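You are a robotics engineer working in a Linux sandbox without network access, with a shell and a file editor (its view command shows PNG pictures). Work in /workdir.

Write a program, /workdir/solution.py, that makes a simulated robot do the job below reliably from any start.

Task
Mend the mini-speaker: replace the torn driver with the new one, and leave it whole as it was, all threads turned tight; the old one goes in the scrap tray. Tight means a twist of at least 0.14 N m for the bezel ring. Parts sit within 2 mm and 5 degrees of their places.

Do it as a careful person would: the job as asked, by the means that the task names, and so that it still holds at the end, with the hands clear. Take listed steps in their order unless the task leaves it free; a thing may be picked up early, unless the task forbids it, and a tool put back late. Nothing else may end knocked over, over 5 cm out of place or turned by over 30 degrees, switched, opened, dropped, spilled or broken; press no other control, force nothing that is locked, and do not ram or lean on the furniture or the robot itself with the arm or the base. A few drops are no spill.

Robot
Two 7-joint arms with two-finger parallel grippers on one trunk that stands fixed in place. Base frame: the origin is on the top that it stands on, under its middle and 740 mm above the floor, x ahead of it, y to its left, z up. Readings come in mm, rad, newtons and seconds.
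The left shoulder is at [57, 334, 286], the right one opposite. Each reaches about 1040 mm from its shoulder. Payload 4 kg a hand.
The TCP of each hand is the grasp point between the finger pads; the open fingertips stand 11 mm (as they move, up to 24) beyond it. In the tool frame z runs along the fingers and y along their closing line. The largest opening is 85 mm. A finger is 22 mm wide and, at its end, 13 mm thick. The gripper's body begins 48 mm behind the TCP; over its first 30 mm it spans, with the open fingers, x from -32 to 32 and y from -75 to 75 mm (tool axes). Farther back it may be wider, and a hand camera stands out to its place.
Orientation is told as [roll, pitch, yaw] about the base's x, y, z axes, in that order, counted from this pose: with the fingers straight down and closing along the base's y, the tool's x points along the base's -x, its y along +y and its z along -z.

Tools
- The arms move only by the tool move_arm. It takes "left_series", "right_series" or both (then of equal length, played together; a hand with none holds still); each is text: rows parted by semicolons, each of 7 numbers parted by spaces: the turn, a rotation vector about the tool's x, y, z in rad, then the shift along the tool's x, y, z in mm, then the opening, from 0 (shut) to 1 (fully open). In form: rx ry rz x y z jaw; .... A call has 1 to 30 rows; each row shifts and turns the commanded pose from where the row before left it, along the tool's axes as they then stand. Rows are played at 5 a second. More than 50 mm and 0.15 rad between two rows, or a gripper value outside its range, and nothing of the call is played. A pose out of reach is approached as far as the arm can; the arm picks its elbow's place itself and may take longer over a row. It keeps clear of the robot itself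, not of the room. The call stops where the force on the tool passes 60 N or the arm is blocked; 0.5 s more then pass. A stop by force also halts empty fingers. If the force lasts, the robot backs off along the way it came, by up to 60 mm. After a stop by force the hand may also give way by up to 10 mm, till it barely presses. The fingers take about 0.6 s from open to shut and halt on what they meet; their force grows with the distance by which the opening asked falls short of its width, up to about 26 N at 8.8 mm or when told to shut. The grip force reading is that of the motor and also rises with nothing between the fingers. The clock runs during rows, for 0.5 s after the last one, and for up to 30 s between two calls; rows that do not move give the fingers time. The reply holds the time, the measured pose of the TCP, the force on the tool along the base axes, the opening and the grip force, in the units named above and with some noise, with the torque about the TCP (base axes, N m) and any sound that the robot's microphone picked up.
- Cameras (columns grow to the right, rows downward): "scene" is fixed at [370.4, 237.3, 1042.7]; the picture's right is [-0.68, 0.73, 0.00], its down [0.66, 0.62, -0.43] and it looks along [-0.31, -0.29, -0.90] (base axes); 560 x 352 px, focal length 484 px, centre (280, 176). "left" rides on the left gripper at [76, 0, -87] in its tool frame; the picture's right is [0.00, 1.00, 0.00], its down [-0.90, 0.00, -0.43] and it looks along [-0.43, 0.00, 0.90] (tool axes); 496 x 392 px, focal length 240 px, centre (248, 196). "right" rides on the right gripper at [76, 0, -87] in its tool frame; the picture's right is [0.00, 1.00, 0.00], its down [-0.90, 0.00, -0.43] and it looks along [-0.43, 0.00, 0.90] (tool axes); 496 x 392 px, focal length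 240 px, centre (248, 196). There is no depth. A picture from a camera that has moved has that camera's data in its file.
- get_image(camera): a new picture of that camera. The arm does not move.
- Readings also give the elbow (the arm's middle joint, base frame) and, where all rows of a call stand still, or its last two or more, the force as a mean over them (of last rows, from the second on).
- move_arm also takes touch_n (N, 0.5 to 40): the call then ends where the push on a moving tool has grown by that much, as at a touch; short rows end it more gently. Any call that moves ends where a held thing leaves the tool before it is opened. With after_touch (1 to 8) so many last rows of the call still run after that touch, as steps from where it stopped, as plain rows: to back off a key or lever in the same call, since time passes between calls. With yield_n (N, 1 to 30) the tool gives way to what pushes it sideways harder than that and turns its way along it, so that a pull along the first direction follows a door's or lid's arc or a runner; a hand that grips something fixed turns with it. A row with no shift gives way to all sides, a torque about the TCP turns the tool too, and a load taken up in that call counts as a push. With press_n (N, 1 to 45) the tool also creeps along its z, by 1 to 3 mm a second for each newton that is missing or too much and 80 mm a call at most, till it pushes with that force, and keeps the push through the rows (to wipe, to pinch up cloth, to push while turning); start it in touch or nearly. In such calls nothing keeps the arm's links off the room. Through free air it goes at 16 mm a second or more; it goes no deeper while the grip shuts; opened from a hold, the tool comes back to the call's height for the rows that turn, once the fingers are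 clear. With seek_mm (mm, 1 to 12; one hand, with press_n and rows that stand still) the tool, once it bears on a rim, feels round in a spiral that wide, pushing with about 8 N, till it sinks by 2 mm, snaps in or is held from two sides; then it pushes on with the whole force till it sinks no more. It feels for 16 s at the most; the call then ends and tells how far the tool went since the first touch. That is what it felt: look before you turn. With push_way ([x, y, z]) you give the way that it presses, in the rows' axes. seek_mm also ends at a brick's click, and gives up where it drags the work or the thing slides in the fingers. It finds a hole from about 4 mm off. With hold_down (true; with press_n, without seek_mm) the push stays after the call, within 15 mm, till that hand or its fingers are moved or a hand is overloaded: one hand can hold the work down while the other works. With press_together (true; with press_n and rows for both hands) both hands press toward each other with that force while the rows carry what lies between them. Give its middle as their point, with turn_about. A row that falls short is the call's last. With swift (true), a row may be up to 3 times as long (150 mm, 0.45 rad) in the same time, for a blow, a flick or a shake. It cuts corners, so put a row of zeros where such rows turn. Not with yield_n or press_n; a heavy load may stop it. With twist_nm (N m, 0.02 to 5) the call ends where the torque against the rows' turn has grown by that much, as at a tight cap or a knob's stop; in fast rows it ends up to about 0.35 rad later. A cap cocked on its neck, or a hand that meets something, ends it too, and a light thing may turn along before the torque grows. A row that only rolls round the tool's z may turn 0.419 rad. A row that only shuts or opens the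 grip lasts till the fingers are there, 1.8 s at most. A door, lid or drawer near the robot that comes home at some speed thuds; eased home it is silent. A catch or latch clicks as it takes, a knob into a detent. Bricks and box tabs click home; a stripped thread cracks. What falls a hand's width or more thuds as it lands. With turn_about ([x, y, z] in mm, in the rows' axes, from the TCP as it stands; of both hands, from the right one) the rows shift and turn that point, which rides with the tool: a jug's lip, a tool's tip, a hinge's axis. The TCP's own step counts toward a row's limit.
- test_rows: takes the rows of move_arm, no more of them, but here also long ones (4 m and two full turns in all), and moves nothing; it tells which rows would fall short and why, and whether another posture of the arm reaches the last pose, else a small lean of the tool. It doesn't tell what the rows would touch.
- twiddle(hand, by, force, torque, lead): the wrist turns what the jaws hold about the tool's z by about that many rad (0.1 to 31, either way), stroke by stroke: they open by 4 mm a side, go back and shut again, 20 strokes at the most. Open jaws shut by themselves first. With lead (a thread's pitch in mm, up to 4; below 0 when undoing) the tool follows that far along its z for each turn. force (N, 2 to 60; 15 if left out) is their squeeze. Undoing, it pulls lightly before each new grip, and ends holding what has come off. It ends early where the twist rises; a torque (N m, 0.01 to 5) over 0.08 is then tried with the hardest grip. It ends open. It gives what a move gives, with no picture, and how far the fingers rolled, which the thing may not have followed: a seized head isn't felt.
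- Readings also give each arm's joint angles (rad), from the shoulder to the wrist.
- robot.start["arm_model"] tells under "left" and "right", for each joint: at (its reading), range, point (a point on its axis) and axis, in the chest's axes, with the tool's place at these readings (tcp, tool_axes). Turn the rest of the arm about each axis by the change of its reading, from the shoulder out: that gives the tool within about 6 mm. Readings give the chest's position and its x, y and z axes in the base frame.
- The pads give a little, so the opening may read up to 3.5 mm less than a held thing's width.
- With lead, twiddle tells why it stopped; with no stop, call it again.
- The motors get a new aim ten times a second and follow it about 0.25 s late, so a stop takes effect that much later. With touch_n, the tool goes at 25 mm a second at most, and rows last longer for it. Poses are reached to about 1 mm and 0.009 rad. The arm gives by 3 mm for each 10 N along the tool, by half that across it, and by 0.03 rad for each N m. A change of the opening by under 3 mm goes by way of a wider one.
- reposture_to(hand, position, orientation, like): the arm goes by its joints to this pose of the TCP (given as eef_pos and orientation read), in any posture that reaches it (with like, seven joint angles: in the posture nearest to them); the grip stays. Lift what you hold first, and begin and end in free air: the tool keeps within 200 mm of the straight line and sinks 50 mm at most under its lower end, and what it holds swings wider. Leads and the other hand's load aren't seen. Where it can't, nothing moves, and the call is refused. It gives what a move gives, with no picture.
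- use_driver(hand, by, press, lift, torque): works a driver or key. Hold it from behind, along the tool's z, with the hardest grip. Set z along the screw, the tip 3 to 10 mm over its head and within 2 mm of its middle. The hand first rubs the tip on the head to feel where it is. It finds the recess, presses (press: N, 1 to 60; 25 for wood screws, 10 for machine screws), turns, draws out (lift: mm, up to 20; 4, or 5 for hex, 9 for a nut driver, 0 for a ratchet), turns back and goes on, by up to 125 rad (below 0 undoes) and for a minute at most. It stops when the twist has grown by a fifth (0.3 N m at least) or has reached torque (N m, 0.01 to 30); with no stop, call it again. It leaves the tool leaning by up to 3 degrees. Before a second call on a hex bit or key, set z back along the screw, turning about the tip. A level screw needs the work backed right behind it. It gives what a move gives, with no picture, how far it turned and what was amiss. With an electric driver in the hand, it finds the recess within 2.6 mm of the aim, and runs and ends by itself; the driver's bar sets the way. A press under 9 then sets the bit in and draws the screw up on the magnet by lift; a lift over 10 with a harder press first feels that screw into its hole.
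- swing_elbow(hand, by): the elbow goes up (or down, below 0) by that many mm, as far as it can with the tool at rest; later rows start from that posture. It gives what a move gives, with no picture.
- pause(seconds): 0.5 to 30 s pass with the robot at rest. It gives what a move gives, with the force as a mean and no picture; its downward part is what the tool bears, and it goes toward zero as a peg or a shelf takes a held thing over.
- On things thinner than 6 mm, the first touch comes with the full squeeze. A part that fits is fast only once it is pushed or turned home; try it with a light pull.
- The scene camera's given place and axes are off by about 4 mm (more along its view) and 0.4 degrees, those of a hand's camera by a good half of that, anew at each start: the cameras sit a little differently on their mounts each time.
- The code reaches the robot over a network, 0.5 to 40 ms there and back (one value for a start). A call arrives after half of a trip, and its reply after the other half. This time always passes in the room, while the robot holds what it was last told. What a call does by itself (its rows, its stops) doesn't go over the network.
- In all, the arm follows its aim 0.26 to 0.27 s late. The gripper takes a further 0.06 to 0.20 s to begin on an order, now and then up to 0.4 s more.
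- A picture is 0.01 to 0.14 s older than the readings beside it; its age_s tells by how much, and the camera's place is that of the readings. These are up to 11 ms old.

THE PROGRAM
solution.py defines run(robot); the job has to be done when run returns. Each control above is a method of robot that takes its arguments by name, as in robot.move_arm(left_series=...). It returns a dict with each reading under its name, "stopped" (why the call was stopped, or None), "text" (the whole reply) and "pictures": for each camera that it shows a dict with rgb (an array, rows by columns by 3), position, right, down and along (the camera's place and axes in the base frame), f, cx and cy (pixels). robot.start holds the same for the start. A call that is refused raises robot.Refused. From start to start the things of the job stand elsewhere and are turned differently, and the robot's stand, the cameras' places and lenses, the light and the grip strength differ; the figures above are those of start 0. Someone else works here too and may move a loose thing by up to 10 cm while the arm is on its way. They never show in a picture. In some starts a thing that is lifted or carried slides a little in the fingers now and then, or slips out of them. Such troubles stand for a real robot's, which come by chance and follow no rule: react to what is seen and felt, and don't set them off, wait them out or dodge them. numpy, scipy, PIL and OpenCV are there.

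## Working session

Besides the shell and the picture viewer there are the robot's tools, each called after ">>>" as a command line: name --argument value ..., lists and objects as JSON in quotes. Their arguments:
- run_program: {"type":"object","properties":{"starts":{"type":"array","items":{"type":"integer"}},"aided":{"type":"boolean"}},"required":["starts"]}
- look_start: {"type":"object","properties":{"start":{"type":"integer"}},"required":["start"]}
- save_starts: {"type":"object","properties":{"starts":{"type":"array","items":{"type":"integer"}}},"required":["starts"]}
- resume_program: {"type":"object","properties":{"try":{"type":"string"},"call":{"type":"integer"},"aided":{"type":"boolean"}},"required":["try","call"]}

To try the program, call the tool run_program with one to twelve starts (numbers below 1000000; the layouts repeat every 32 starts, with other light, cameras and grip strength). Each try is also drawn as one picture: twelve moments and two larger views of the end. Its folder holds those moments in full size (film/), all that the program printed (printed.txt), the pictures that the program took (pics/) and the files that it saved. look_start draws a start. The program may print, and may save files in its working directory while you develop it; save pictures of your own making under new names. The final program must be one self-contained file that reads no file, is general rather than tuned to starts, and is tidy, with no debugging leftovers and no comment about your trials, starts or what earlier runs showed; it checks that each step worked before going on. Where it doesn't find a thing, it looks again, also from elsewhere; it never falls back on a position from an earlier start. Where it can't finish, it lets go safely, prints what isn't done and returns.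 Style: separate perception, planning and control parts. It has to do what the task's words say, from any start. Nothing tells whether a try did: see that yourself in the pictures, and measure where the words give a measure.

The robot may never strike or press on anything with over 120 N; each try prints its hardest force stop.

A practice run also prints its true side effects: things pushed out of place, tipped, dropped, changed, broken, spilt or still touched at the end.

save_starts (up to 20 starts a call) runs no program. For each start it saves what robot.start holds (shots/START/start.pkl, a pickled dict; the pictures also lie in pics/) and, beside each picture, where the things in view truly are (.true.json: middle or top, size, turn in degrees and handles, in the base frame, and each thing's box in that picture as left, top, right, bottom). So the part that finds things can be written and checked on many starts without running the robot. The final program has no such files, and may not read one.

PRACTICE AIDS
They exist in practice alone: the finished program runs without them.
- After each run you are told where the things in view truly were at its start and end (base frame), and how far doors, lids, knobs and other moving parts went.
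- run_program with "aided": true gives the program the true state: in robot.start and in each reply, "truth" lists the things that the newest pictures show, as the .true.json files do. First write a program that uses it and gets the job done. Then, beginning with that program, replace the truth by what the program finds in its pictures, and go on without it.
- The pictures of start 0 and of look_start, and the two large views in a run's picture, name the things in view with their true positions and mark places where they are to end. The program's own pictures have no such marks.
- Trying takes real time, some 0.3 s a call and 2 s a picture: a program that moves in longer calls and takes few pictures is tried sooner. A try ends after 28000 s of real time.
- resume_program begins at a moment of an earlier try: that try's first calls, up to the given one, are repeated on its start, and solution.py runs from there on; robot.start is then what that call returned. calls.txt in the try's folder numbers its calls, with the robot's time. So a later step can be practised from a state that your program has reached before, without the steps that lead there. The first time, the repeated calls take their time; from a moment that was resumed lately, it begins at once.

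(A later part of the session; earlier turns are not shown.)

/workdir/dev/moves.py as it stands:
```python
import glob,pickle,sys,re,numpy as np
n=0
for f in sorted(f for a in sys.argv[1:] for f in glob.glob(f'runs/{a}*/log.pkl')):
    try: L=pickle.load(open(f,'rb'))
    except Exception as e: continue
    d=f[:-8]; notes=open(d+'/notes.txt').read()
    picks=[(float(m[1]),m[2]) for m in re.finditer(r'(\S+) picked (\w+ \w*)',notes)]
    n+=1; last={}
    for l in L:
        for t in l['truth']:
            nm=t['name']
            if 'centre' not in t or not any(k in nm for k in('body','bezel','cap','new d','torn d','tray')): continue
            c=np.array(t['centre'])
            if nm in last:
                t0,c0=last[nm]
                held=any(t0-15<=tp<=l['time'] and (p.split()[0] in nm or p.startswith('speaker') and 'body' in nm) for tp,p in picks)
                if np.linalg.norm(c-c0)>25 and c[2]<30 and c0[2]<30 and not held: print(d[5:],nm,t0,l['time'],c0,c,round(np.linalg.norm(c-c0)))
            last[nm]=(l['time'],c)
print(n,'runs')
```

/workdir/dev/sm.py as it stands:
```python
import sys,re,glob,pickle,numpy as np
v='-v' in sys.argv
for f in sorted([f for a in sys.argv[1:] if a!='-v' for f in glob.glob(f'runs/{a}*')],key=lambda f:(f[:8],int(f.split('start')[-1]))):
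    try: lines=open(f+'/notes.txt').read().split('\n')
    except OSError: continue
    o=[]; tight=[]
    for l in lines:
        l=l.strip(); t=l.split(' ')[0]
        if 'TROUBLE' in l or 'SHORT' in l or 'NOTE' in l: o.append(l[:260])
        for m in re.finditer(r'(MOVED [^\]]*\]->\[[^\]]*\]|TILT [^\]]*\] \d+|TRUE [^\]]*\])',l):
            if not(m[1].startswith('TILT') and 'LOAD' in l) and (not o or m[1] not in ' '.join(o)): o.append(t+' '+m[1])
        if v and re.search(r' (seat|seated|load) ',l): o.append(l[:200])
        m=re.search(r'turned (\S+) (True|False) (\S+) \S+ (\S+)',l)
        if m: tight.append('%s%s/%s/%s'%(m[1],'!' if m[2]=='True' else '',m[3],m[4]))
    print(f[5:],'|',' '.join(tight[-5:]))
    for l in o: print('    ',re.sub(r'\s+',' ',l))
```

>>> run_program --starts '[43,44,45,46,47,48,49,51,54,2,8,20]' --aided true

```text
start 43: the program ran to its end; ended at 475 s after 409 calls; force stops 0; side effects: none; picture: runs/043_start43/film.png
truly, at the start (base frame, mm): mini-speaker body middle [120.0, -103.0, 27.0], turned -146.0 degrees; new driver middle [28.0, -183.0, 14.0], turned 76.0 degrees; mesh cap middle [120.0, -103.0, 68.0], turned -146.0 degrees; bezel ring middle [120.0, -103.0, 61.0], turned -146.0 degrees; torn driver middle [120.0, -103.0, 53.0], turned -146.0 degrees; can scrap top [120.0, 110.0, 4.0], turned -90.0 degrees; lid middle [550.0, -480.0, 153.0], turned -70.0 degrees; penetrating oil can middle [550.0, -480.0, 81.0], turned -70.0 degrees; leaflet middle [404.0, -137.0, 133.0], turned -96.0 degrees
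truly, at the end (base frame, mm): mini-speaker body middle [118.0, -115.0, 27.0], turned -150.0 degrees; new driver middle [118.0, -114.0, 53.0], turned 71.0 degrees; mesh cap middle [119.0, -114.0, 68.0], turned -109.0 degrees; bezel ring middle [118.0, -115.0, 61.0], turned -37.0 degrees; torn driver middle [120.0, 104.0, 18.0], turned -106.0 degrees; can scrap top [120.0, 110.0, 4.0], turned -90.0 degrees; scrap tray middle [120.0, 110.0, 14.0], turned -90.0 degrees; leaflet middle [404.0, -137.0, 133.0], turned -96.0 degrees; lid middle [550.0, -480.0, 153.0], turned -70.0 degrees; penetrating oil can middle [550.0, -480.0, 81.0], turned -70.0 degrees

start 44: the program ran to its end; ended at 515 s after 441 calls; force stops 0; side effects: none; picture: runs/043_start44/film.png
truly, at the start (base frame, mm): new driver middle [70.0, -200.0, 14.0], turned -98.0 degrees; mesh cap middle [88.0, -94.0, 68.0], turned -96.0 degrees; bezel ring middle [88.0, -94.0, 61.0], turned -96.0 degrees; can scrap top [120.0, 110.0, 4.0], turned -90.0 degrees; lid middle [550.0, -480.0, 153.0], turned -70.0 degrees; leaflet middle [329.0, -54.0, 133.0], turned -77.0 degrees; penetrating oil can middle [550.0, -480.0, 81.0], turned -70.0 degrees
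truly, at the end (base frame, mm): mini-speaker body middle [90.0, -102.0, 27.0], turned -96.0 degrees; new driver middle [90.0, -101.0, 53.0], turned -81.0 degrees; mesh cap middle [90.0, -101.0, 68.0], turned -125.0 degrees; bezel ring middle [90.0, -102.0, 61.0], turned -24.0 degrees; torn driver middle [120.0, 102.0, 18.0], turned -163.0 degrees; can scrap top [120.0, 110.0, 4.0], turned -90.0 degrees; leaflet middle [329.0, -54.0, 133.0], turned -77.0 degrees; scrap tray middle [120.0, 110.0, 14.0], turned -90.0 degrees; lid middle [550.0, -480.0, 153.0], turned -70.0 degrees; penetrating oil can middle [550.0, -480.0, 81.0], turned -70.0 degrees

start 45: the program ran to its end; ended at 509 s after 437 calls; force stops 0; side effects: none; picture: runs/043_start45/film.png
truly, at the start (base frame, mm): mini-speaker body middle [55.0, -143.0, 27.0], turned -21.0 degrees; new driver middle [147.0, -126.0, 14.0], turned 128.0 degrees; mesh cap middle [55.0, -143.0, 68.0], turned -21.0 degrees; bezel ring middle [55.0, -143.0, 61.0], turned -21.0 degrees; can scrap top [165.0, 10.0, 4.0], turned 107.0 degrees; lid middle [550.0, -430.0, 153.0], turned -70.0 degrees; penetrating oil can middle [550.0, -430.0, 81.0], turned -70.0 degrees; leaflet middle [354.0, -32.0, 133.0], turned -91.0 degrees; scrap tray middle [165.0, 10.0, 14.0], turned 107.0 degrees
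truly, at the end (base frame, mm): mini-speaker body middle [59.0, -147.0, 27.0], turned -25.0 degrees; new driver middle [59.0, -147.0, 53.0], turned 121.0 degrees; mesh cap middle [59.0, -147.0, 68.0], turned -24.0 degrees; bezel ring middle [59.0, -147.0, 61.0], turned -23.0 degrees; torn driver middle [166.0, 10.0, 18.0], turned 171.0 degrees; can scrap top [165.0, 10.0, 4.0], turned 107.0 degrees; scrap tray middle [165.0, 10.0, 14.0], turned 107.0 degrees; lid middle [550.0, -430.0, 153.0], turned -70.0 degrees; leaflet middle [354.0, -32.0, 133.0], turned -91.0 degrees; penetrating oil can middle [550.0, -430.0, 81.0], turned -70.0 degrees

start 46: the program ran to its end; ended at 716 s after 667 calls; force stops 0; side effects: none; picture: runs/043_start46/film.png
truly, at the start (base frame, mm): mini-speaker body middle [52.0, 196.0, 27.0], turned -97.0 degrees; new driver middle [83.0, 99.0, 14.0], turned 74.0 degrees; mesh cap middle [52.0, 196.0, 68.0], turned -97.0 degrees; bezel ring middle [52.0, 196.0, 61.0], turned -97.0 degrees; torn driver middle [52.0, 196.0, 53.0], turned -97.0 degrees; can scrap top [210.0, 35.0, 4.0], turned 56.0 degrees; leaflet middle [446.0, 68.0, 133.0], turned -92.0 degrees; electric cross screwdriver middle [249.0, 652.0, 159.0], turned -90.0 degrees; way bar (green end pushed in: it drives in; red: o middle [244.0, 652.0, 108.0], slid to 5.0 (shut -5.0, open 5.0); scrap tray middle [210.0, 35.0, 14.0], turned 56.0 degrees; glue bottle middle [550.0, 520.0, 88.0], turned -90.0 degrees; lid middle [550.0, -280.0, 153.0], turned -70.0 degrees; leaflet middle [429.0, 950.0, 133.0], turned -90.0 degrees; penetrating oil can middle [550.0, -280.0, 81.0], turned -70.0 degrees
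truly, at the end (base frame, mm): mini-speaker body middle [23.0, 173.0, 27.0], turned -103.0 degrees; new driver middle [23.0, 174.0, 53.0], turned 115.0 degrees; mesh cap middle [23.0, 174.0, 68.0], turned -54.0 degrees; bezel ring middle [23.0, 173.0, 61.0], turned -64.0 degrees; torn driver middle [211.0, 38.0, 18.0], turned -134.0 degrees; scrap tray middle [210.0, 35.0, 14.0], turned 56.0 degrees; leaflet middle [446.0, 68.0, 133.0], turned -92.0 degrees; glue bottle middle [550.0, 520.0, 88.0], turned -90.0 degrees
truly, parts that move: way bar (green end pushed in: it drives in; red: o slides from -5 (shut) to 5 (open) mm: 5 at the start, 5 to 5 on the way, 5 at the end

start 47: the program ran to its end; ended at 483 s after 415 calls; force stops 0; side effects: none; picture: runs/043_start47/film.png
truly, at the start (base frame, mm): new driver middle [207.0, -151.0, 14.0], turned 166.0 degrees; bezel ring middle [21.0, -133.0, 61.0], turned -55.0 degrees; can scrap top [120.0, 110.0, 4.0], turned -90.0 degrees; lid middle [550.0, -480.0, 153.0], turned -70.0 degrees; leaflet middle [376.0, -189.0, 133.0], turned -91.0 degrees; penetrating oil can middle [550.0, -480.0, 81.0], turned -70.0 degrees
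truly, at the end (base frame, mm): mini-speaker body middle [25.0, -155.0, 27.0], turned -73.0 degrees; new driver middle [25.0, -155.0, 53.0], turned 145.0 degrees; mesh cap middle [25.0, -155.0, 68.0], turned -74.0 degrees; bezel ring middle [25.0, -155.0, 61.0], turned -32.0 degrees; torn driver middle [119.0, 105.0, 18.0], turned -73.0 degrees; can scrap top [120.0, 110.0, 4.0], turned -90.0 degrees; scrap tray middle [120.0, 110.0, 14.0], turned -90.0 degrees; lid middle [550.0, -480.0, 153.0], turned -70.0 degrees; leaflet middle [376.0, -189.0, 133.0], turned -91.0 degrees; penetrating oil can middle [550.0, -480.0, 81.0], turned -70.0 degrees

start 48: the program ran to its end; ended at 653 s after 585 calls; force stops 0; side effects: none; picture: runs/043_start48/film.png
truly, at the start (base frame, mm): mini-speaker body middle [91.0, -180.0, 27.0], turned -43.0 degrees; new driver middle [203.0, -154.0, 14.0], turned 168.0 degrees; mesh cap middle [91.0, -180.0, 68.0], turned -43.0 degrees; bezel ring middle [91.0, -180.0, 61.0], turned -43.0 degrees; torn driver middle [91.0, -180.0, 53.0], turned -43.0 degrees; can scrap top [120.0, 110.0, 4.0], turned -90.0 degrees; lid middle [550.0, -480.0, 153.0], turned -70.0 degrees; leaflet middle [403.0, -131.0, 133.0], turned -89.0 degrees; penetrating oil can middle [550.0, -480.0, 81.0], turned -70.0 degrees; glue bottle middle [550.0, 320.0, 88.0], turned -90.0 degrees
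truly, at the end (base frame, mm): mini-speaker body middle [106.0, -205.0, 27.0], turned -46.0 degrees; new driver middle [106.0, -205.0, 53.0], turned 163.0 degrees; mesh cap middle [106.0, -205.0, 68.0], turned -45.0 degrees; bezel ring middle [106.0, -205.0, 61.0], turned 69.0 degrees; torn driver middle [116.0, 105.0, 18.0], turned -42.0 degrees; can scrap top [120.0, 110.0, 4.0], turned -90.0 degrees; leaflet middle [403.0, -131.0, 133.0], turned -89.0 degrees; lid middle [550.0, -480.0, 153.0], turned -70.0 degrees; scrap tray middle [120.0, 110.0, 14.0], turned -90.0 degrees; penetrating oil can middle [550.0, -480.0, 81.0], turned -70.0 degrees

start 49: the program ran to its end; ended at 499 s after 424 calls; force stops 0; side effects: none; picture: runs/043_start49/film.png
truly, at the start (base frame, mm): mini-speaker body middle [14.0, -137.0, 27.0], turned -117.0 degrees; new driver middle [210.0, -251.0, 14.0], turned -60.0 degrees; mesh cap middle [14.0, -137.0, 68.0], turned -117.0 degrees; bezel ring middle [14.0, -137.0, 61.0], turned -117.0 degrees; torn driver middle [14.0, -137.0, 53.0], turned -117.0 degrees; can scrap top [138.0, -104.0, 4.0], turned 0.0 degrees; lid middle [550.0, -480.0, 153.0], turned -70.0 degrees; penetrating oil can middle [550.0, -480.0, 81.0], turned -70.0 degrees; leaflet middle [415.0, 0.0, 133.0], turned -91.0 degrees
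truly, at the end (base frame, mm): mini-speaker body middle [18.0, -155.0, 27.0], turned -121.0 degrees; new driver middle [18.0, -155.0, 53.0], turned -68.0 degrees; mesh cap middle [18.0, -155.0, 68.0], turned -112.0 degrees; bezel ring middle [18.0, -155.0, 61.0], turned -71.0 degrees; torn driver middle [140.0, -107.0, 18.0], turned -53.0 degrees; can scrap top [138.0, -104.0, 4.0], turned 0.0 degrees; scrap tray middle [138.0, -104.0, 14.0], turned 0.0 degrees; lid middle [550.0, -480.0, 153.0], turned -70.0 degrees; penetrating oil can middle [550.0, -480.0, 81.0], turned -70.0 degrees; leaflet middle [415.0, 0.0, 133.0], turned -91.0 degrees

start 51: the program ran to its end; ended at 504 s after 439 calls; force stops 0; side effects: none; picture: runs/043_start51/film.png
truly, at the start (base frame, mm): mini-speaker body middle [13.0, -126.0, 27.0], turned -77.0 degrees; new driver middle [248.0, -244.0, 14.0], turned 72.0 degrees; mesh cap middle [13.0, -126.0, 68.0], turned -77.0 degrees; bezel ring middle [13.0, -126.0, 61.0], turned -77.0 degrees; torn driver middle [13.0, -126.0, 53.0], turned -77.0 degrees; can scrap top [120.0, 110.0, 4.0], turned -90.0 degrees; lid middle [550.0, -480.0, 153.0], turned -70.0 degrees; leaflet middle [373.0, 39.0, 133.0], turned -73.0 degrees; penetrating oil can middle [550.0, -480.0, 81.0], turned -70.0 degrees
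truly, at the end (base frame, mm): mini-speaker body middle [19.0, -139.0, 27.0], turned -77.0 degrees; new driver middle [19.0, -140.0, 53.0], turned 40.0 degrees; mesh cap middle [19.0, -140.0, 68.0], turned -77.0 degrees; bezel ring middle [19.0, -139.0, 61.0], turned -41.0 degrees; torn driver middle [122.0, 107.0, 18.0], turned -26.0 degrees; can scrap top [120.0, 110.0, 4.0], turned -90.0 degrees; scrap tray middle [120.0, 110.0, 14.0], turned -90.0 degrees; lid middle [550.0, -480.0, 153.0], turned -70.0 degrees; leaflet middle [373.0, 39.0, 133.0], turned -73.0 degrees; penetrating oil can middle [550.0, -480.0, 81.0], turned -70.0 degrees

start 54: the program ran to its end; ended at 559 s after 497 calls; force stops 0; side effects: none; picture: runs/043_start54/film.png
truly, at the start (base frame, mm): mini-speaker body middle [100.0, 11.0, 27.0], turned 13.0 degrees; new driver middle [82.0, 175.0, 14.0], turned 26.0 degrees; mesh cap middle [100.0, 11.0, 68.0], turned 13.0 degrees; bezel ring middle [100.0, 11.0, 61.0], turned 13.0 degrees; torn driver middle [100.0, 11.0, 53.0], turned 13.0 degrees; can scrap top [30.0, -160.0, 4.0], turned 90.0 degrees
truly, at the end (base frame, mm): mini-speaker body middle [136.0, 20.0, 27.0], turned 9.0 degrees; new driver middle [135.0, 20.0, 53.0], turned 28.0 degrees; mesh cap middle [136.0, 20.0, 68.0], turned -1.0 degrees; bezel ring middle [136.0, 20.0, 61.0], turned 127.0 degrees; torn driver middle [33.0, -154.0, 18.0], turned 15.0 degrees; can scrap top [30.0, -160.0, 4.0], turned 90.0 degrees; scrap tray middle [30.0, -160.0, 14.0], turned 90.0 degrees; leaflet middle [-257.0, 59.0, 133.0], turned 106.0 degrees

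start 2: the program ran to its end; ended at 519 s after 450 calls; force stops 0; side effects: none; picture: runs/043_start2/film.png
truly, at the start (base frame, mm): mini-speaker body middle [152.0, -214.0, 27.0], turned -71.0 degrees; new driver middle [54.0, -155.0, 14.0], turned -167.0 degrees; mesh cap middle [152.0, -214.0, 68.0], turned -71.0 degrees; bezel ring middle [152.0, -214.0, 61.0], turned -71.0 degrees; torn driver middle [152.0, -214.0, 53.0], turned -71.0 degrees; can scrap top [120.0, 110.0, 4.0], turned -90.0 degrees; leaflet middle [422.0, -28.0, 133.0], turned -71.0 degrees; lid middle [550.0, -480.0, 153.0], turned -70.0 degrees; penetrating oil can middle [550.0, -480.0, 81.0], turned -70.0 degrees; scrap tray middle [120.0, 110.0, 14.0], turned -90.0 degrees
truly, at the end (base frame, mm): mini-speaker body middle [175.0, -209.0, 27.0], turned -72.0 degrees; new driver middle [175.0, -209.0, 53.0], turned -170.0 degrees; mesh cap middle [175.0, -209.0, 68.0], turned -75.0 degrees; bezel ring middle [175.0, -209.0, 61.0], turned -20.0 degrees; torn driver middle [117.0, 109.0, 18.0], turned -67.0 degrees; can scrap top [120.0, 110.0, 4.0], turned -90.0 degrees; leaflet middle [422.0, -28.0, 133.0], turned -71.0 degrees; lid middle [550.0, -480.0, 153.0], turned -70.0 degrees; scrap tray middle [120.0, 110.0, 14.0], turned -90.0 degrees; penetrating oil can middle [550.0, -480.0, 81.0], turned -70.0 degrees

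start 8: the program ran to its end; ended at 485 s after 417 calls; force stops 0; side effects: none; picture: runs/043_start8/film.png
truly, at the start (base frame, mm): mini-speaker body middle [149.0, -36.0, 27.0], turned -46.0 degrees; new driver middle [130.0, -205.0, 14.0], turned 173.0 degrees; mesh cap middle [149.0, -36.0, 68.0], turned -46.0 degrees; bezel ring middle [149.0, -36.0, 61.0], turned -46.0 degrees; torn driver middle [149.0, -36.0, 53.0], turned -46.0 degrees; can scrap top [120.0, 110.0, 4.0], turned -90.0 degrees; leaflet middle [418.0, -31.0, 133.0], turned -87.0 degrees; lid middle [550.0, -480.0, 153.0], turned -70.0 degrees; penetrating oil can middle [550.0, -480.0, 81.0], turned -70.0 degrees; glue bottle middle [550.0, 320.0, 88.0], turned -90.0 degrees
truly, at the end (base frame, mm): mini-speaker body middle [149.0, -47.0, 27.0], turned -48.0 degrees; new driver middle [149.0, -47.0, 53.0], turned 168.0 degrees; mesh cap middle [149.0, -47.0, 68.0], turned -49.0 degrees; bezel ring middle [149.0, -47.0, 61.0], turned 53.0 degrees; torn driver middle [121.0, 103.0, 18.0], turned -35.0 degrees; can scrap top [120.0, 110.0, 4.0], turned -90.0 degrees; scrap tray middle [120.0, 110.0, 14.0], turned -90.0 degrees; leaflet middle [418.0, -31.0, 133.0], turned -87.0 degrees; lid middle [550.0, -480.0, 153.0], turned -70.0 degrees; penetrating oil can middle [550.0, -480.0, 81.0], turned -70.0 degrees; cross screwdriver middle [250.0, 369.0, 101.0], turned -90.0 degrees

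start 20: the program ran to its end; ended at 647 s after 513 calls; force stops 1, the hardest at 67 N; side effects: can scrap was pushed out of place; picture: runs/043_start20/film.png
truly, at the start (base frame, mm): mini-speaker body middle [6.0, 189.0, 27.0], turned -78.0 degrees; new driver middle [222.0, -86.0, 14.0], turned 116.0 degrees; mesh cap middle [6.0, 189.0, 68.0], turned -78.0 degrees; bezel ring middle [6.0, 189.0, 61.0], turned -78.0 degrees; torn driver middle [6.0, 189.0, 53.0], turned -78.0 degrees; can scrap top [182.0, 121.0, 4.0], turned -38.0 degrees; leaflet middle [453.0, 134.0, 133.0], turned -80.0 degrees; cross screwdriver middle [250.0, 569.0, 101.0], turned -90.0 degrees; glue bottle middle [550.0, 520.0, 88.0], turned -90.0 degrees; electric cross screwdriver middle [249.0, 653.0, 159.0], turned -90.0 degrees; scrap tray middle [182.0, 121.0, 14.0], turned -38.0 degrees; lid middle [550.0, -280.0, 153.0], turned -70.0 degrees; penetrating oil can middle [550.0, -280.0, 81.0], turned -70.0 degrees
truly, at the end (base frame, mm): mini-speaker body middle [203.0, 246.0, 27.0], turned -76.0 degrees; new driver middle [203.0, 246.0, 53.0], turned 116.0 degrees; mesh cap middle [202.0, 247.0, 68.0], turned -82.0 degrees; bezel ring middle [245.0, 265.0, 29.0], turned 117.0 degrees; torn driver middle [241.0, 103.0, 18.0], turned -77.0 degrees; can scrap top [247.0, 98.0, 4.0], turned -29.0 degrees; scrap tray middle [247.0, 98.0, 14.0], turned -29.0 degrees; leaflet middle [453.0, 134.0, 133.0], turned -80.0 degrees; electric cross screwdriver middle [249.0, 653.0, 159.0], turned -90.0 degrees; glue bottle middle [550.0, 520.0, 88.0], turned -90.0 degrees
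Stopped: the bezel ring was not found. Not done: fit the bezel ring; screw the bezel ring tight.
```

```bash
cd /workdir; tail -3 /tmp/bash_jobs.1000/2071064d4782/stdout; python3 dev/sm.py 043 | grep -v -e TRUE -e "MOVED mini" -e "end th"; python3 dev/moves.py 043; cat runs/043_start20/notes.txt | cut -c1-220 | tail -n +30 | grep -v -e turned -e gauge
```

```text
    f='/workdir/src/'+{'a':'a_head','b':'b_see','c':'c_plan','d':'d_arm','e':'e_job'}[f]+'.py' if len(f)==1 else f
    s=open(f).read(); assert s.count(a)==1,(f,a,s.count(a)); open(f,'w').write(s.replace(a,b))
{'n': 101, 'found': 0, 'miss': [], 'false': [], 'rust': [(1.8, 0), (9.2, 0), (6.5, 0), (5.8, 0), (6.5, 0), (11.7, 0), (2.9, 0), (3.1, 0), (3.1, 0), (2.0, 0), (4.9, 0), (16.3, 0), (14.5, 0), (7.4, 0), (11.2, 0), (2.4, 0), (6.0, 0), (2.4, 0), (3.3, 0), (1.4, 0), (4.5, 0), (5.5, 0), (8.5, 180), (3.8, 180), (1.6, 180), (3.5, 180), (2.4, 180), (1.6, 180), (1.5, 180), (2.7, 180), (3.8, 180), (3.1, 180), (3.1, 180), (1.8, 180), (1.4, 180), (2.5, 180), (4.0, 180), (3.7, 180), (3.0, 180), (1.9, 180), (1.0, 180), (1.3, 180), (3.9, 180), (3.8, 180), (3.1, 180), (1.4, 180), (1.9, 180), (1.7, 180), (3.6, 180), (3.5, 180), (2.9, 180), (1.2, 180), (1.1, 180), (2.0, 180), (4.5, 180), (3.6, 180), (3.3, 180), (1.3, 180), (1.1, 180), (2.1, 180), (3.5, 180), (3.2, 180), (3.3, 180), (2.0, 180), (1.8, 180), (1.8, 180), (4.4, 180), (3.1, 180), (3.3, 180), (1.2, 180), (1.1, 180), (1.9, 180), (4.2, 180), (3.5, 180), (2.8, 180), (1.7, 180), (3.8, 0), (3.2, 0), (4.0, 0), (3.7, 0), (2.2, 0), (2.8, 0), (3.0, 0), (2.9, 0), (3.5, 0), (3.2, 0), (3.3, 0), (2.7, 0), (5.0, 0), (2.3, 0), (4.7, 0), (2.1, 0), (5.0, 0), (2.5, 0), (4.6, 0), (2.1, 0), (4.5, 0), (2.2, 0), (3.9, 0), (1.6, 0), (4.4, 0), (2.8, 0), (3.0, 0), (2.3, 0), (2.3, 0), (8.8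, 0), (18.4, 0), (4.6, 0), (11.6, 0), (11.9, 0), (12.9, 0), (4.4, 0), (19.9, 0), (5.4, 0), (8.5, 0), (5.1, 0), (5.1, 0), (11.0, 0), (7.3, 0), (10.1, 0), (12.0, 0), (12.0, 0)], 'rustfalse': [('041_start18', 27, [-47.0, -127.0, 0.0]), ('041_start24', 25, [185.0, 201.0, 0.0]), ('041_start29', 18, [92.0, 162.0, 4.0]), ('042_start1', 36, [218.0, 164.0, 0.0]), ('042_start10', 21, [149.0, 98.0, 0.0]), ('042_start20', 25, [-52.0, 316.0, 0.0]), ('042_start3', 30, [-15.0, 92.0, 0.0]), ('042_start5', 30, [-49.0, -131.0, 0.0]), ('042_start5', 36, [-12.0, 84.0, 0.0]), ('042_start5', 39, [-15.0, 81.0, 0.0]), ('042_start6', 21, [56.0, 179.0, 0.0]), ('042_start7', 40, [51.0, -183.0, 3.0]), ('042_start8', 53, [141.0, 42.0, 0.0]), ('042_start8', 65, [227.0, 298.0, 0.0])], 'rustmiss': 0}
043_start2 | -0.33/0.04/3.05 -2.18!/0.02/0.89 -0.01!/-0.06/0.89 0.00!/-0.01/0.91 -0.00!/0.01/0.91
     511.4 NOTE holds 0.00 0.00 True 0.91
043_start8 | -0.34/0.02/2.72 -0.70!/0.01/2.01 -0.25!/0.06/1.78 0.01!/0.06/1.78 -0.00!/0.06/1.78
     3.0 NOTE tangled [ 420.5 -299.9 420.5 0. 0. -1.57] [2.169, -0.237, 1.836, 1.401, 0.23, 1.672, 1.269]
     9.1 NOTE untangled [ 419.6 -300. 419.7 0.01 -0. -1.57] [0.096, 0.11, 0.017, 1.382, 0.0, 1.646, 1.496]
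     477.4 NOTE holds 0.01 0.00 True 1.78
043_start20 | 2.27/-0.03/6.68 2.26/-0.05/8.90 2.26/-0.02/11.15 2.26/-0.04/13.40 1.27/-0.02/14.63
     238.5 TROUBLE the right arm was stopped on its way ['set_down', 'go', 'follow_route', '_travel', 'travel']
     241.0 MOVED scrap tray [182. 121. 14.]->[247. 98. 14.]
     245.5 TROUBLE the right arm cannot reach where it should ['set_down', 'go', 'follow_route', '_travel', 'travel']
     245.5 SHORT [244.3 260.6 55.9 0.01 -0.01 0.35] [240.32 260.12 46.8 0. -0. 0.35] [0.963, 1.084, -0.721, 1.126, 0.693, 1.154, 1.824] every row is in reach
     252.6 TROUBLE the right arm cannot reach where it should ['set_down', 'go', 'follow_route', '_travel', 'travel']
     252.6 SHORT [242.3 264.1 55.2 0.01 -0.01 0.35] [240.32 260.12 46.8 0. -0. 0.35] [0.969, 1.089, -0.726, 1.117, 0.703, 1.155, 1.808] every row is in reach
     265.5 TILT bezel ring [245.0, 264.0, 30.0] 90
     349.6 TILT bezel ring [245.0, 265.0, 29.0] 90
     432.5 TROUBLE the right arm was stopped on its way ['find', 'go', 'follow_route', '_travel', 'travel']
     446.1 TROUBLE the bezel ring was not found ['run', 'run', 'work', 'bring', 'find']
     462.8 TROUBLE the right arm was stopped on its way ['find', 'go', 'follow_route', '_travel', 'travel']
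     476.5 TROUBLE the bezel ring was not found ['run', 'run', 'work', 'bring', 'find']
     503.8 TROUBLE the bezel ring was not found ['run', 'run', 'work', 'bring', 'find']
     518.8 TROUBLE the right arm was stopped on its way ['find', 'go', 'follow_route', '_travel', 'travel']
     532.4 TROUBLE the bezel ring was not found ['run', 'run', 'work', 'bring', 'find']
     547.6 TROUBLE the right arm was stopped on its way ['find', 'go', 'follow_route', '_travel', 'travel']
     561.1 TROUBLE the bezel ring was not found ['run', 'run', 'work', 'bring', 'find']
     588.4 TROUBLE the bezel ring was not found ['run', 'run', 'work', 'bring', 'find']
     614.9 TROUBLE the bezel ring was not found ['run', 'run', 'work', 'bring', 'find']
     644.0 TROUBLE the bezel ring was not found ['run', 'run', 'work', 'bring', 'find']
043_start43 | -0.33/0.04/2.97 -0.81!/0.02/2.15 -0.14!/0.03/2.02 0.00!/0.01/2.04 -0.06!/0.03/1.97
     465.9 NOTE holds 0.00 0.06 True 1.97
043_start44 | -0.34/0.02/3.39 -2.18!/0.01/1.24 -0.01!/-0.04/1.24 0.01!/-0.02/1.26 -0.01!/-0.04/1.26
     507.9 NOTE holds 0.01 0.01 True 1.26
043_start45 | -0.33/0.02/2.20 -2.18!/0.01/0.03 -0.02!/-0.01/0.02 0.00!/-0.02/0.02 -0.00!/0.00/0.02
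     500.6 NOTE holds 0.00 0.00 True 0.02
043_start46 | -0.51/0.04/2.67 -2.02!/0.02/0.66 -0.02!/0.03/0.66 0.00!/-0.02/0.68 -0.00!/-0.02/0.68
     387.4 TROUBLE the bezel ring does not go into its seat ['run', 'run', 'work', 'bring', 'seat']
     449.4 TROUBLE the bezel ring does not go into its seat ['run', 'run', 'work', 'bring', 'seat']
     709.6 NOTE holds 0.00 0.00 True 0.68
043_start47 | -0.71/-0.02/2.27 -1.58!/-0.05/0.70 -0.02!/-0.04/0.70 0.00!/0.00/0.72 -0.03!/0.06/0.72
     476.5 NOTE holds 0.00 0.03 True 0.72
043_start48 | 0.34/-0.04/2.27 -0.03!/0.02/2.20 -0.21!/0.02/1.99 0.01!/-0.01/2.01 -0.00!/-0.05/1.99
     642.1 NOTE holds 0.01 0.00 True 1.99
043_start49 | -0.85/0.02/2.76 -1.90!/-0.03/0.87 -0.01!/-0.01/0.87 -0.00!/0.04/0.87 -0.01!/-0.01/0.87
     491.6 NOTE holds 0.00 0.01 True 0.87
043_start51 | -0.85/-0.02/2.36 -1.77!/-0.01/0.61 -0.01!/-0.01/0.61 -0.00!/0.01/0.63 -0.01!/-0.03/0.63
     494.7 NOTE holds 0.00 0.01 True 0.63
043_start54 | -0.35/0.00/3.00 -0.99!/0.03/2.04 -0.01!/0.04/2.04 0.01!/0.00/2.06 -0.01!/0.06/2.06
     376.6 TROUBLE the bezel ring does not go into its seat ['run', 'run', 'work', 'bring', 'seat']
     551.4 NOTE holds 0.01 0.01 True 2.06
043_start20 mini-speaker body 212.5 241.0 [  5. 192.  27.] [230. 254.  27.] 233
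043_start20 scrap tray 212.5 241.0 [182. 121.  14.] [247.  98.  14.] 69
12 runs
 173.8 look 13 spea [  4.7 191.8   2.5] err [-0.3  0.8]
 182.7 ring [  4.73 191.82   2.51] 2.27
 195.1 look 14 spea [  4.4 192.    3. ] err [-0.6  0. ]
 204.7 ring [  4.38 192.03   2.97] 2.27
 209.8 done unscrew the bezel ring
 212.5 look 15 spea [  4.4 192.3   2.9] err [-0.6  0.3]
 227.3 weight 0.20
 231.0 picked bezel ring 58.40
 238.5 TROUBLE the right arm was stopped on its way ['set_down', 'go', 'follow_route', '_travel', 'travel']
 241.0 look 16 tray [248. 100.] MOVED mini-speaker body [  5. 192.  27.]->[230. 254.  27.] MOVED scrap tray [182. 121.  14.]->[247.  98.  14.] LOAD beze 57.8
 245.5 TROUBLE the right arm cannot reach where it should ['set_down', 'go', 'follow_route', '_travel', 'travel']
 245.5 SHORT [244.3  260.6   55.9    0.01  -0.01   0.35] [240.32 260.12  46.8    0.    -0.     0.35] [0.963, 1.084, -0.721, 1.126, 0.693, 1.154, 1.824] every row is in reach
 249.3 look 17 tray [248. 100.] TILT bezel ring [239.0, 259.0, 158.0] 36 LOAD beze 57.9
 252.6 TROUBLE the right arm cannot reach where it should ['set_down', 'go', 'follow_route', '_travel', 'travel']
 252.6 SHORT [242.3  264.1   55.2    0.01  -0.01   0.35] [240.32 260.12  46.8    0.    -0.     0.35] [0.969, 1.089, -0.726, 1.117, 0.703, 1.155, 1.808] every row is in reach
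 256.4 look 18 tray [248. 100.] MOVED mini-speaker body [220. 252.  27.]->[209. 243.  27.] TILT bezel ring [239.0, 262.0, 167.0] 49 LOAD beze 61.1
 259.3 set down bezel ring 23.90 True
 265.5 look 19 beze LOST tray [245. 100.] TRUE bezel ring [245. 264.  30.] TILT bezel ring [245.0, 264.0, 30.0] 90
 265.5 done lay the bezel ring aside
 273.1 seated bezel ring [0. 0. 0.] 0.00 0.00
 273.1 look 20 spea LOST beze LOST TRUE bezel ring [245. 264.  30.] TILT bezel ring [245.0, 264.0, 30.0] 90
 279.3 look 21 spea [203.1 247.5   0. ] err [-0.9  1.5] new  [223.1 -84.1  -0. ] err [1.1 1.9] beze LOST tray [248. 100.] TRUE bezel ring [245. 264.  30.] TILT bezel ring [245.0, 264.0, 30.0] 90
 285.9 seated bezel ring [-0.39  0.67  1.32] 0.35 0.87
 285.9 look 22 spea [203.7 246.9  -0. ] err [-0.3  0.9] beze LOST TRUE bezel ring [245. 264.  30.] TILT bezel ring [245.0, 264.0, 30.0] 90
 295.6 picked mesh cap 47.10
 304.2 set down mesh cap -0.10 True
 308.9 seated bezel ring [0. 0. 0.] 0.00 0.00
 308.9 look 23 mesh [109.2 150.1  -0. ] err [0.2 0.1] beze LOST tray [241. 103.] TRUE bezel ring [245. 264.  30.] TILT bezel ring [245.0, 264.0, 30.0] 90
 308.9 done lay the mesh cap aside
 314.8 seated bezel ring [ 3.96  4.03 -1.54] 0.16 0.97
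 314.8 look 24 spea [203.8 246.5  -0. ] err [-0.2  0.5] mesh [109.1 149.8  -0. ] err [ 0.1 -0.2] beze LOST TRUE bezel ring [245. 264.  30.] TILT bezel ring [245.0, 264.0, 30.0] 90
 329.7 picked torn driver 46.70
 334.4 seated bezel ring [-0.08  0.02  0.04] 0.15 0.00
 334.4 look 25 spea [202.6 246.5   0. ] err [-1.4  0.5] mesh [108.7 149.6  -0. ] err [-0.3 -0.4] beze LOST tray [248. 100.] TRUE bezel ring [245. 265.  29.] TILT bezel ring [245.0, 265.0, 29.0] 90 LOAD torn 46.7
 342.1 set down torn driver -0.10 True
 349.6 seated bezel ring [-0.25 -4.86 -0.06] -0.02 0.00
 349.6 look 26 mesh [109.  149.5  -0. ] err [-0.  -0.5] torn [240.8 103.6   4. ] err [-0.2  0.6] beze LOST tray [248. 100.] TRUE bezel ring [245. 265.  29.] TILT bezel ring [245.0, 265.0, 29.0] 90
 349.6 done scrap the torn driver
 356.6 look 27 new  [222.  -85.3   0. ] err [-0.   0.7] beze LOST TRUE bezel ring [245. 265.  29.] TILT bezel ring [245.0, 265.0, 29.0] 90
 365.0 picked new driver 46.80
 370.1 seated bezel ring [ 0.41  1.14 -0.11] 0.13 0.00
 370.1 look 28 spea [203.1 246.4  -0. ] err [-0.9  0.4] beze LOST TRUE bezel ring [245. 265.  29.] TILT bezel ring [245.0, 265.0, 29.0] 90 LOAD new  46.8
 380.4 seat new driver [-0.09 -0.37  2.71] 1.10 46.80
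 385.8 seated bezel ring [ 0.4   1.39 -0.23] 0.17 1.00
 385.8 look 29 spea [202.8 246.2  -0. ] err [-0.2  0.2] beze LOST TRUE bezel ring [245. 265.  29.] TILT bezel ring [245.0, 265.0, 29.0] 90
 385.8 seated new driver [ 0.14 -0.3  -0.03] 0.99 0.00
 385.8 done fit the new driver
 392.6 seated bezel ring [0. 0. 0.] 0.00 0.00
 392.6 look 30 mesh [109.2 150.3  -0. ] err [0.2 0.3] torn [240.7 104.2   4. ] err [-0.3  1.2] beze LOST TRUE bezel ring [245. 265.  29.] TILT bezel ring [245.0, 265.0, 29.0] 90
 401.9 picked mesh cap 47.50
 405.4 seated bezel ring [ 0.38  5.03 -0.08] 0.34 0.99
 405.4 look 31 spea [202.8 246.2  -0. ] err [-0.2  0.2] beze LOST TRUE bezel ring [245. 265.  29.] TILT bezel ring [245.0, 265.0, 29.0] 90 LOAD mesh 47.5
 416.4 seat mesh cap [-0.82  0.41  0.1 ] 0.10 47.50
 421.2 seated bezel ring [-0.23  0.63 -0.35] 0.40 0.87
 421.2 look 32 spea [203.  246.3  -0. ] err [-0.   0.3] beze LOST TRUE bezel ring [245. 265.  29.] TILT bezel ring [245.0, 265.0, 29.0] 90
 421.2 seated mesh cap [-0.95  0.51 -1.19] 0.87 0.51
 421.2 done fit the mesh cap
 428.1 look 33 spea [202.2 247.3   0. ] err [-0.8  1.3] torn [240.7 104.3   4. ] err [-0.3  1.3] beze LOST tray [248. 100.] TRUE bezel ring [245. 265.  29.] TILT bezel ring [245.0, 265.0, 29.0] 90
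 432.5 TROUBLE the right arm was stopped on its way ['find', 'go', 'follow_route', '_travel', 'travel']
 433.2 look 34 spea [201.4 248.6   0. ] err [-1.6  2.6] torn [239.7 104.4   4. ] err [-1.3  1.4] beze LOST tray [246.  98.] TRUE bezel ring [245. 265.  29.] TILT bezel ring [245.0, 265.0, 29.0] 90
 436.9 look 35 spea [201.5 247.    0. ] err [-1.5  1. ] torn [239.9 103.5   4. ] err [-1.1  0.5] beze LOST tray [248.  98.] TRUE bezel ring [245. 265.  29.] TILT bezel ring [245.0, 265.0, 29.0] 90
 440.9 look 36 spea [201.9 247.8   0. ] err [-1.1  1.8] torn [240.  104.6   4. ] err [-1.   1.6] beze LOST TRUE bezel ring [245. 265.  29.] TILT bezel ring [245.0, 265.0, 29.0] 90
 446.1 seated bezel ring [-0.52  0.18  1.18] 0.36 0.86
 446.1 look 37 spea [202.6 246.2  -0. ] err [-0.4  0.2] beze LOST TRUE bezel ring [245. 265.  29.] TILT bezel ring [245.0, 265.0, 29.0] 90
 446.1 TROUBLE the bezel ring was not found ['run', 'run', 'work', 'bring', 'find']
 450.7 seated bezel ring [ 0.38  0.49 -0.18] 0.36 0.83
 450.7 look 38 spea [202.9 246.6  -0. ] err [-0.1  0.6] torn [241.5 104.4   4. ] err [0.5 1.4] beze LOST TRUE bezel ring [245. 265.  29.] TILT bezel ring [245.0, 265.0, 29.0] 90
 458.4 look 39 spea [202.1 247.3   0. ] err [-0.9  1.3] torn [240.4 104.4   4. ] err [-0.6  1.4] beze LOST tray [248. 100.] TRUE bezel ring [245. 265.  29.] TILT bezel ring [245.0, 265.0, 29.0] 90
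 462.8 TROUBLE the right arm was stopped on its way ['find', 'go', 'follow_route', '_travel', 'travel']
 463.5 look 40 spea [201.2 248.8   0. ] err [-1.8  2.8] torn [239.9 104.5   4. ] err [-1.1  1.5] beze LOST tray [245. 100.] TRUE bezel ring [245. 265.  29.] TILT bezel ring [245.0, 265.0, 29.0] 90
 467.2 look 41 spea [201.3 247.1   0. ] err [-1.7  1.1] torn [239.8 103.6   4. ] err [-1.2  0.6] beze LOST tray [248.  98.] TRUE bezel ring [245. 265.  29.] TILT bezel ring [245.0, 265.0, 29.0] 90
 471.1 look 42 spea [202.  247.9   0. ] err [-1.   1.9] torn [240.3 104.6   4. ] err [-0.7  1.6] beze LOST tray [245.  99.] TRUE bezel ring [245. 265.  29.] TILT bezel ring [245.0, 265.0, 29.0] 90
 476.5 seated bezel ring [-0.66  0.77  1.27] 0.36 0.90
 476.5 look 43 spea [202.9 246.5  -0. ] err [-0.1  0.5] torn [241.7 104.4   4. ] err [0.7 1.4] beze LOST TRUE bezel ring [245. 265.  29.] TILT bezel ring [245.0, 265.0, 29.0] 90
 476.5 TROUBLE the bezel ring was not found ['run', 'run', 'work', 'bring', 'find']
 480.9 seated bezel ring [0.31 0.75 0.99] 0.34 0.87
 480.9 look 44 spea [202.9 246.4  -0. ] err [-0.1  0.4] torn [241.6 104.2   4. ] err [0.6 1.2] beze LOST TRUE bezel ring [245. 265.  29.] TILT bezel ring [245.0, 265.0, 29.0] 90
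 486.9 look 45 spea [202.1 247.2   0. ] err [-0.9  1.2] torn [240.7 104.2   4. ] err [-0.3  1.2] beze LOST tray [248. 100.] TRUE bezel ring [245. 265.  29.] TILT bezel ring [245.0, 265.0, 29.0] 90
 491.0 look 46 spea [201.3 248.6   0. ] err [-1.7  2.6] torn [239.8 104.5   4. ] err [-1.2  1.5] beze LOST tray [246.  98.] TRUE bezel ring [245. 265.  29.] TILT bezel ring [245.0, 265.0, 29.0] 90
 494.8 look 47 spea [201.2 247.    0. ] err [-1.8  1. ] torn [239.8 103.7   4. ] err [-1.2  0.7] beze LOST tray [248.  98.] TRUE bezel ring [245. 265.  29.] TILT bezel ring [245.0, 265.0, 29.0] 90
 498.6 look 48 spea [202.  247.5   0. ] err [-1.   1.5] torn [240.4 104.4   4. ] err [-0.6  1.4] beze LOST tray [245.  99.] TRUE bezel ring [245. 265.  29.] TILT bezel ring [245.0, 265.0, 29.0] 90
 503.8 seated bezel ring [0.07 0.54 1.46] 0.32 0.86
 503.8 look 49 spea [202.8 246.3  -0. ] err [-0.2  0.3] torn [241.5 104.    4. ] err [0.5 1. ] beze LOST TRUE bezel ring [245. 265.  29.] TILT bezel ring [245.0, 265.0, 29.0] 90
 503.8 TROUBLE the bezel ring was not found ['run', 'run', 'work', 'bring', 'find']
 508.2 seated bezel ring [0.36 0.45 0.14] 0.38 0.87
 508.2 look 50 spea [202.8 246.5  -0. ] err [-0.2  0.5] torn [241.5 104.4   4. ] err [0.5 1.4] beze LOST TRUE bezel ring [245. 265.  29.] TILT bezel ring [245.0, 265.0, 29.0] 90
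 514.4 look 51 spea [202.2 247.1   0. ] err [-0.8  1.1] torn [240.7 104.3   4. ] err [-0.3  1.3] beze LOST tray [248. 100.] TRUE bezel ring [245. 265.  29.] TILT bezel ring [245.0, 265.0, 29.0] 90
 518.8 TROUBLE the right arm was stopped on its way ['find', 'go', 'follow_route', '_travel', 'travel']
 519.5 look 52 spea [201.1 248.4   0. ] err [-1.9  2.4] torn [239.7 104.4   4. ] err [-1.3  1.4] beze LOST tray [246.  98.] TRUE bezel ring [245. 265.  29.] TILT bezel ring [245.0, 265.0, 29.0] 90
 523.3 look 53 spea [201.4 247.    0. ] err [-1.6  1. ] torn [240.1 103.7   4. ] err [-0.9  0.7] beze LOST tray [248.  98.] TRUE bezel ring [245. 265.  29.] TILT bezel ring [245.0, 265.0, 29.0] 90
 527.1 look 54 spea [201.8 247.5   0. ] err [-1.2  1.5] torn [240.  104.5   4. ] err [-1.   1.5] beze LOST tray [245.  99.] TRUE bezel ring [245. 265.  29.] TILT bezel ring [245.0, 265.0, 29.0] 90
 532.4 seated bezel ring [0.08 0.69 1.22] 0.37 0.89
 532.4 look 55 spea [202.8 246.5  -0. ] err [-0.2  0.5] torn [241.5 104.4   4. ] err [0.5 1.4] beze LOST TRUE bezel ring [245. 265.  29.] TILT bezel ring [245.0, 265.0, 29.0] 90
 532.4 TROUBLE the bezel ring was not found ['run', 'run', 'work', 'bring', 'find']
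 536.8 seated bezel ring [0.65 0.14 0.19] 0.35 0.86
 536.8 look 56 spea [202.8 246.4  -0. ] err [-0.2  0.4] torn [241.5 104.1   4. ] err [0.5 1.1] beze LOST TRUE bezel ring [245. 265.  29.] TILT bezel ring [245.0, 265.0, 29.0] 90
 543.2 look 57 spea [202.  247.2   0. ] err [-1.   1.2] torn [241.  104.5   4. ] err [-0.   1.5] beze LOST tray [248. 100.] TRUE bezel ring [245. 265.  29.] TILT bezel ring [245.0, 265.0, 29.0] 90
 547.6 TROUBLE the right arm was stopped on its way ['find', 'go', 'follow_route', '_travel', 'travel']
 548.4 look 58 spea [201.3 248.5   0. ] err [-1.7  2.5] torn [239.8 104.3   4. ] err [-1.2  1.3] beze LOST tray [246.  98.] TRUE bezel ring [245. 265.  29.] TILT bezel ring [245.0, 265.0, 29.0] 90
 552.3 look 59 spea [201.5 247.1   0. ] err [-1.5  1.1] torn [240.1 103.6   4. ] err [-0.9  0.6] beze LOST tray [248.  98.] TRUE bezel ring [245. 265.  29.] TILT bezel ring [245.0, 265.0, 29.0] 90
 556.0 look 60 spea [202. 248.   0.] err [-1.  2.] torn [240.3 104.6   4. ] err [-0.7  1.6] beze LOST tray [246.  99.] TRUE bezel ring [245. 265.  29.] TILT bezel ring [245.0, 265.0, 29.0] 90
 561.1 seated bezel ring [-0.1   0.01  1.19] 0.37 0.87
 561.1 look 61 spea [202.7 246.4  -0. ] err [-0.3  0.4] torn [241.5 104.2   4. ] err [0.5 1.2] beze LOST TRUE bezel ring [245. 265.  29.] TILT bezel ring [245.0, 265.0, 29.0] 90
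 561.1 TROUBLE the bezel ring was not found ['run', 'run', 'work', 'bring', 'find']
 565.5 seated bezel ring [ 0.5   0.25 -0.09] 0.38 0.86
 565.5 look 62 spea [202.8 246.5  -0. ] err [-0.2  0.5] torn [241.6 104.3   4. ] err [0.6 1.3] beze LOST TRUE bezel ring [245. 265.  29.] TILT bezel ring [245.0, 265.0, 29.0] 90
 571.6 look 63 spea [202.  247.2   0. ] err [-1.   1.2] torn [240.6 104.4   4. ] err [-0.4  1.4] beze LOST tray [248. 100.] TRUE bezel ring [245. 265.  29.] TILT bezel ring [245.0, 265.0, 29.0] 90
 575.9 look 64 spea [201.1 248.5   0. ] err [-1.9  2.5] torn [239.8 104.4   4. ] err [-1.2  1.4] beze LOST tray [246.  98.] TRUE bezel ring [245. 265.  29.] TILT bezel ring [245.0, 265.0, 29.0] 90
 579.5 look 65 spea [201.3 247.1   0. ] err [-1.7  1.1] torn [240.1 103.7   4. ] err [-0.9  0.7] beze LOST tray [248.  98.] TRUE bezel ring [245. 265.  29.] TILT bezel ring [245.0, 265.0, 29.0] 90
 583.5 look 66 spea [202.2 247.7   0. ] err [-0.8  1.7] torn [240.3 104.3   4. ] err [-0.7  1.3] beze LOST tray [246.  98.] TRUE bezel ring [245. 265.  29.] TILT bezel ring [245.0, 265.0, 29.0] 90
 588.4 seated bezel ring [ 0.45 -0.78 -0.2 ] 0.34 0.88
 588.4 look 67 spea [202.7 246.4  -0. ] err [-0.3  0.4] torn [241.2 104.3   4. ] err [0.2 1.3] beze LOST TRUE bezel ring [245. 265.  29.] TILT bezel ring [245.0, 265.0, 29.0] 90
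 588.4 TROUBLE the bezel ring was not found ['run', 'run', 'work', 'bring', 'find']
 592.7 seated bezel ring [0.36 0.65 0.28] 0.35 0.86
 592.7 look 68 spea [203.  246.4  -0. ] err [-0.   0.4] torn [241.5 104.2   4. ] err [0.5 1.2] beze LOST tray [249. 104.] TRUE bezel ring [245. 265.  29.] TILT bezel ring [245.0, 265.0, 29.0] 90
 598.3 look 69 spea [202.2 247.2   0. ] err [-0.8  1.2] torn [240.5 104.2   4. ] err [-0.5  1.2] beze LOST tray [248. 100.] TRUE bezel ring [245. 265.  29.] TILT bezel ring [245.0, 265.0, 29.0] 90
 601.9 look 70 spea [201.1 248.9   0. ] err [-1.9  2.9] torn [239.8 104.5   4. ] err [-1.2  1.5] beze LOST tray [245.  99.] TRUE bezel ring [245. 265.  29.] TILT bezel ring [245.0, 265.0, 29.0] 90
 605.6 look 71 spea [201.5 247.5   0. ] err [-1.5  1.5] torn [240.1 104.    4. ] err [-0.9  1. ] beze LOST tray [248.  99.] TRUE bezel ring [245. 265.  29.] TILT bezel ring [245.0, 265.0, 29.0] 90
 609.5 look 72 spea [201.8 247.7   0. ] err [-1.2  1.7] torn [240.  104.4   4. ] err [-1.   1.4] beze LOST tray [245.  99.] TRUE bezel ring [245. 265.  29.] TILT bezel ring [245.0, 265.0, 29.0] 90
 614.9 seated bezel ring [ 0.67 -0.46  0.54] 0.34 0.85
 614.9 look 73 spea [202.8 246.3  -0. ] err [-0.2  0.3] torn [241.5 104.2   4. ] err [0.5 1.2] beze LOST TRUE bezel ring [245. 265.  29.] TILT bezel ring [245.0, 265.0, 29.0] 90
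 614.9 TROUBLE the bezel ring was not found ['run', 'run', 'work', 'bring', 'find']
 619.3 seated bezel ring [0.3  4.19 0.67] 0.39 0.85
 619.3 look 74 spea [202.9 246.4  -0. ] err [-0.1  0.4] torn [241.6 104.1   4. ] err [0.6 1.1] beze LOST TRUE bezel ring [245. 265.  29.] TILT bezel ring [245.0, 265.0, 29.0] 90
 625.7 look 75 spea [202.2 247.1   0. ] err [-0.8  1.1] torn [240.8 104.3   4. ] err [-0.2  1.3] beze LOST tray [248. 100.] TRUE bezel ring [245. 265.  29.] TILT bezel ring [245.0, 265.0, 29.0] 90
 629.8 look 76 spea [201.3 249.    0. ] err [-1.7  3. ] torn [239.8 104.7   4. ] err [-1.2  1.7] beze LOST tray [245. 100.] TRUE bezel ring [245. 265.  29.] TILT bezel ring [245.0, 265.0, 29.0] 90
 633.7 look 77 spea [201.4 246.9   0. ] err [-1.6  0.9] torn [240.  103.6   4. ] err [-1.   0.6] beze LOST tray [248.  98.] TRUE bezel ring [245. 265.  29.] TILT bezel ring [245.0, 265.0, 29.0] 90
 637.2 look 78 spea [202.  247.8   0. ] err [-1.   1.8] torn [240.4 104.5   4. ] err [-0.6  1.5] beze LOST tray [246.  98.] TRUE bezel ring [245. 265.  29.] TILT bezel ring [245.0, 265.0, 29.0] 90
 644.0 seated bezel ring [-0.91  0.76  1.23] 0.36 0.86
 644.0 look 79 spea [202.8 246.4  -0. ] err [-0.2  0.4] torn [241.5 104.1   4. ] err [0.5 1.1] beze LOST TRUE bezel ring [245. 265.  29.] TILT bezel ring [245.0, 265.0, 29.0] 90
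 644.0 TROUBLE the bezel ring was not found ['run', 'run', 'work', 'bring', 'find']
 647.2 NOTE end th 15.93
```

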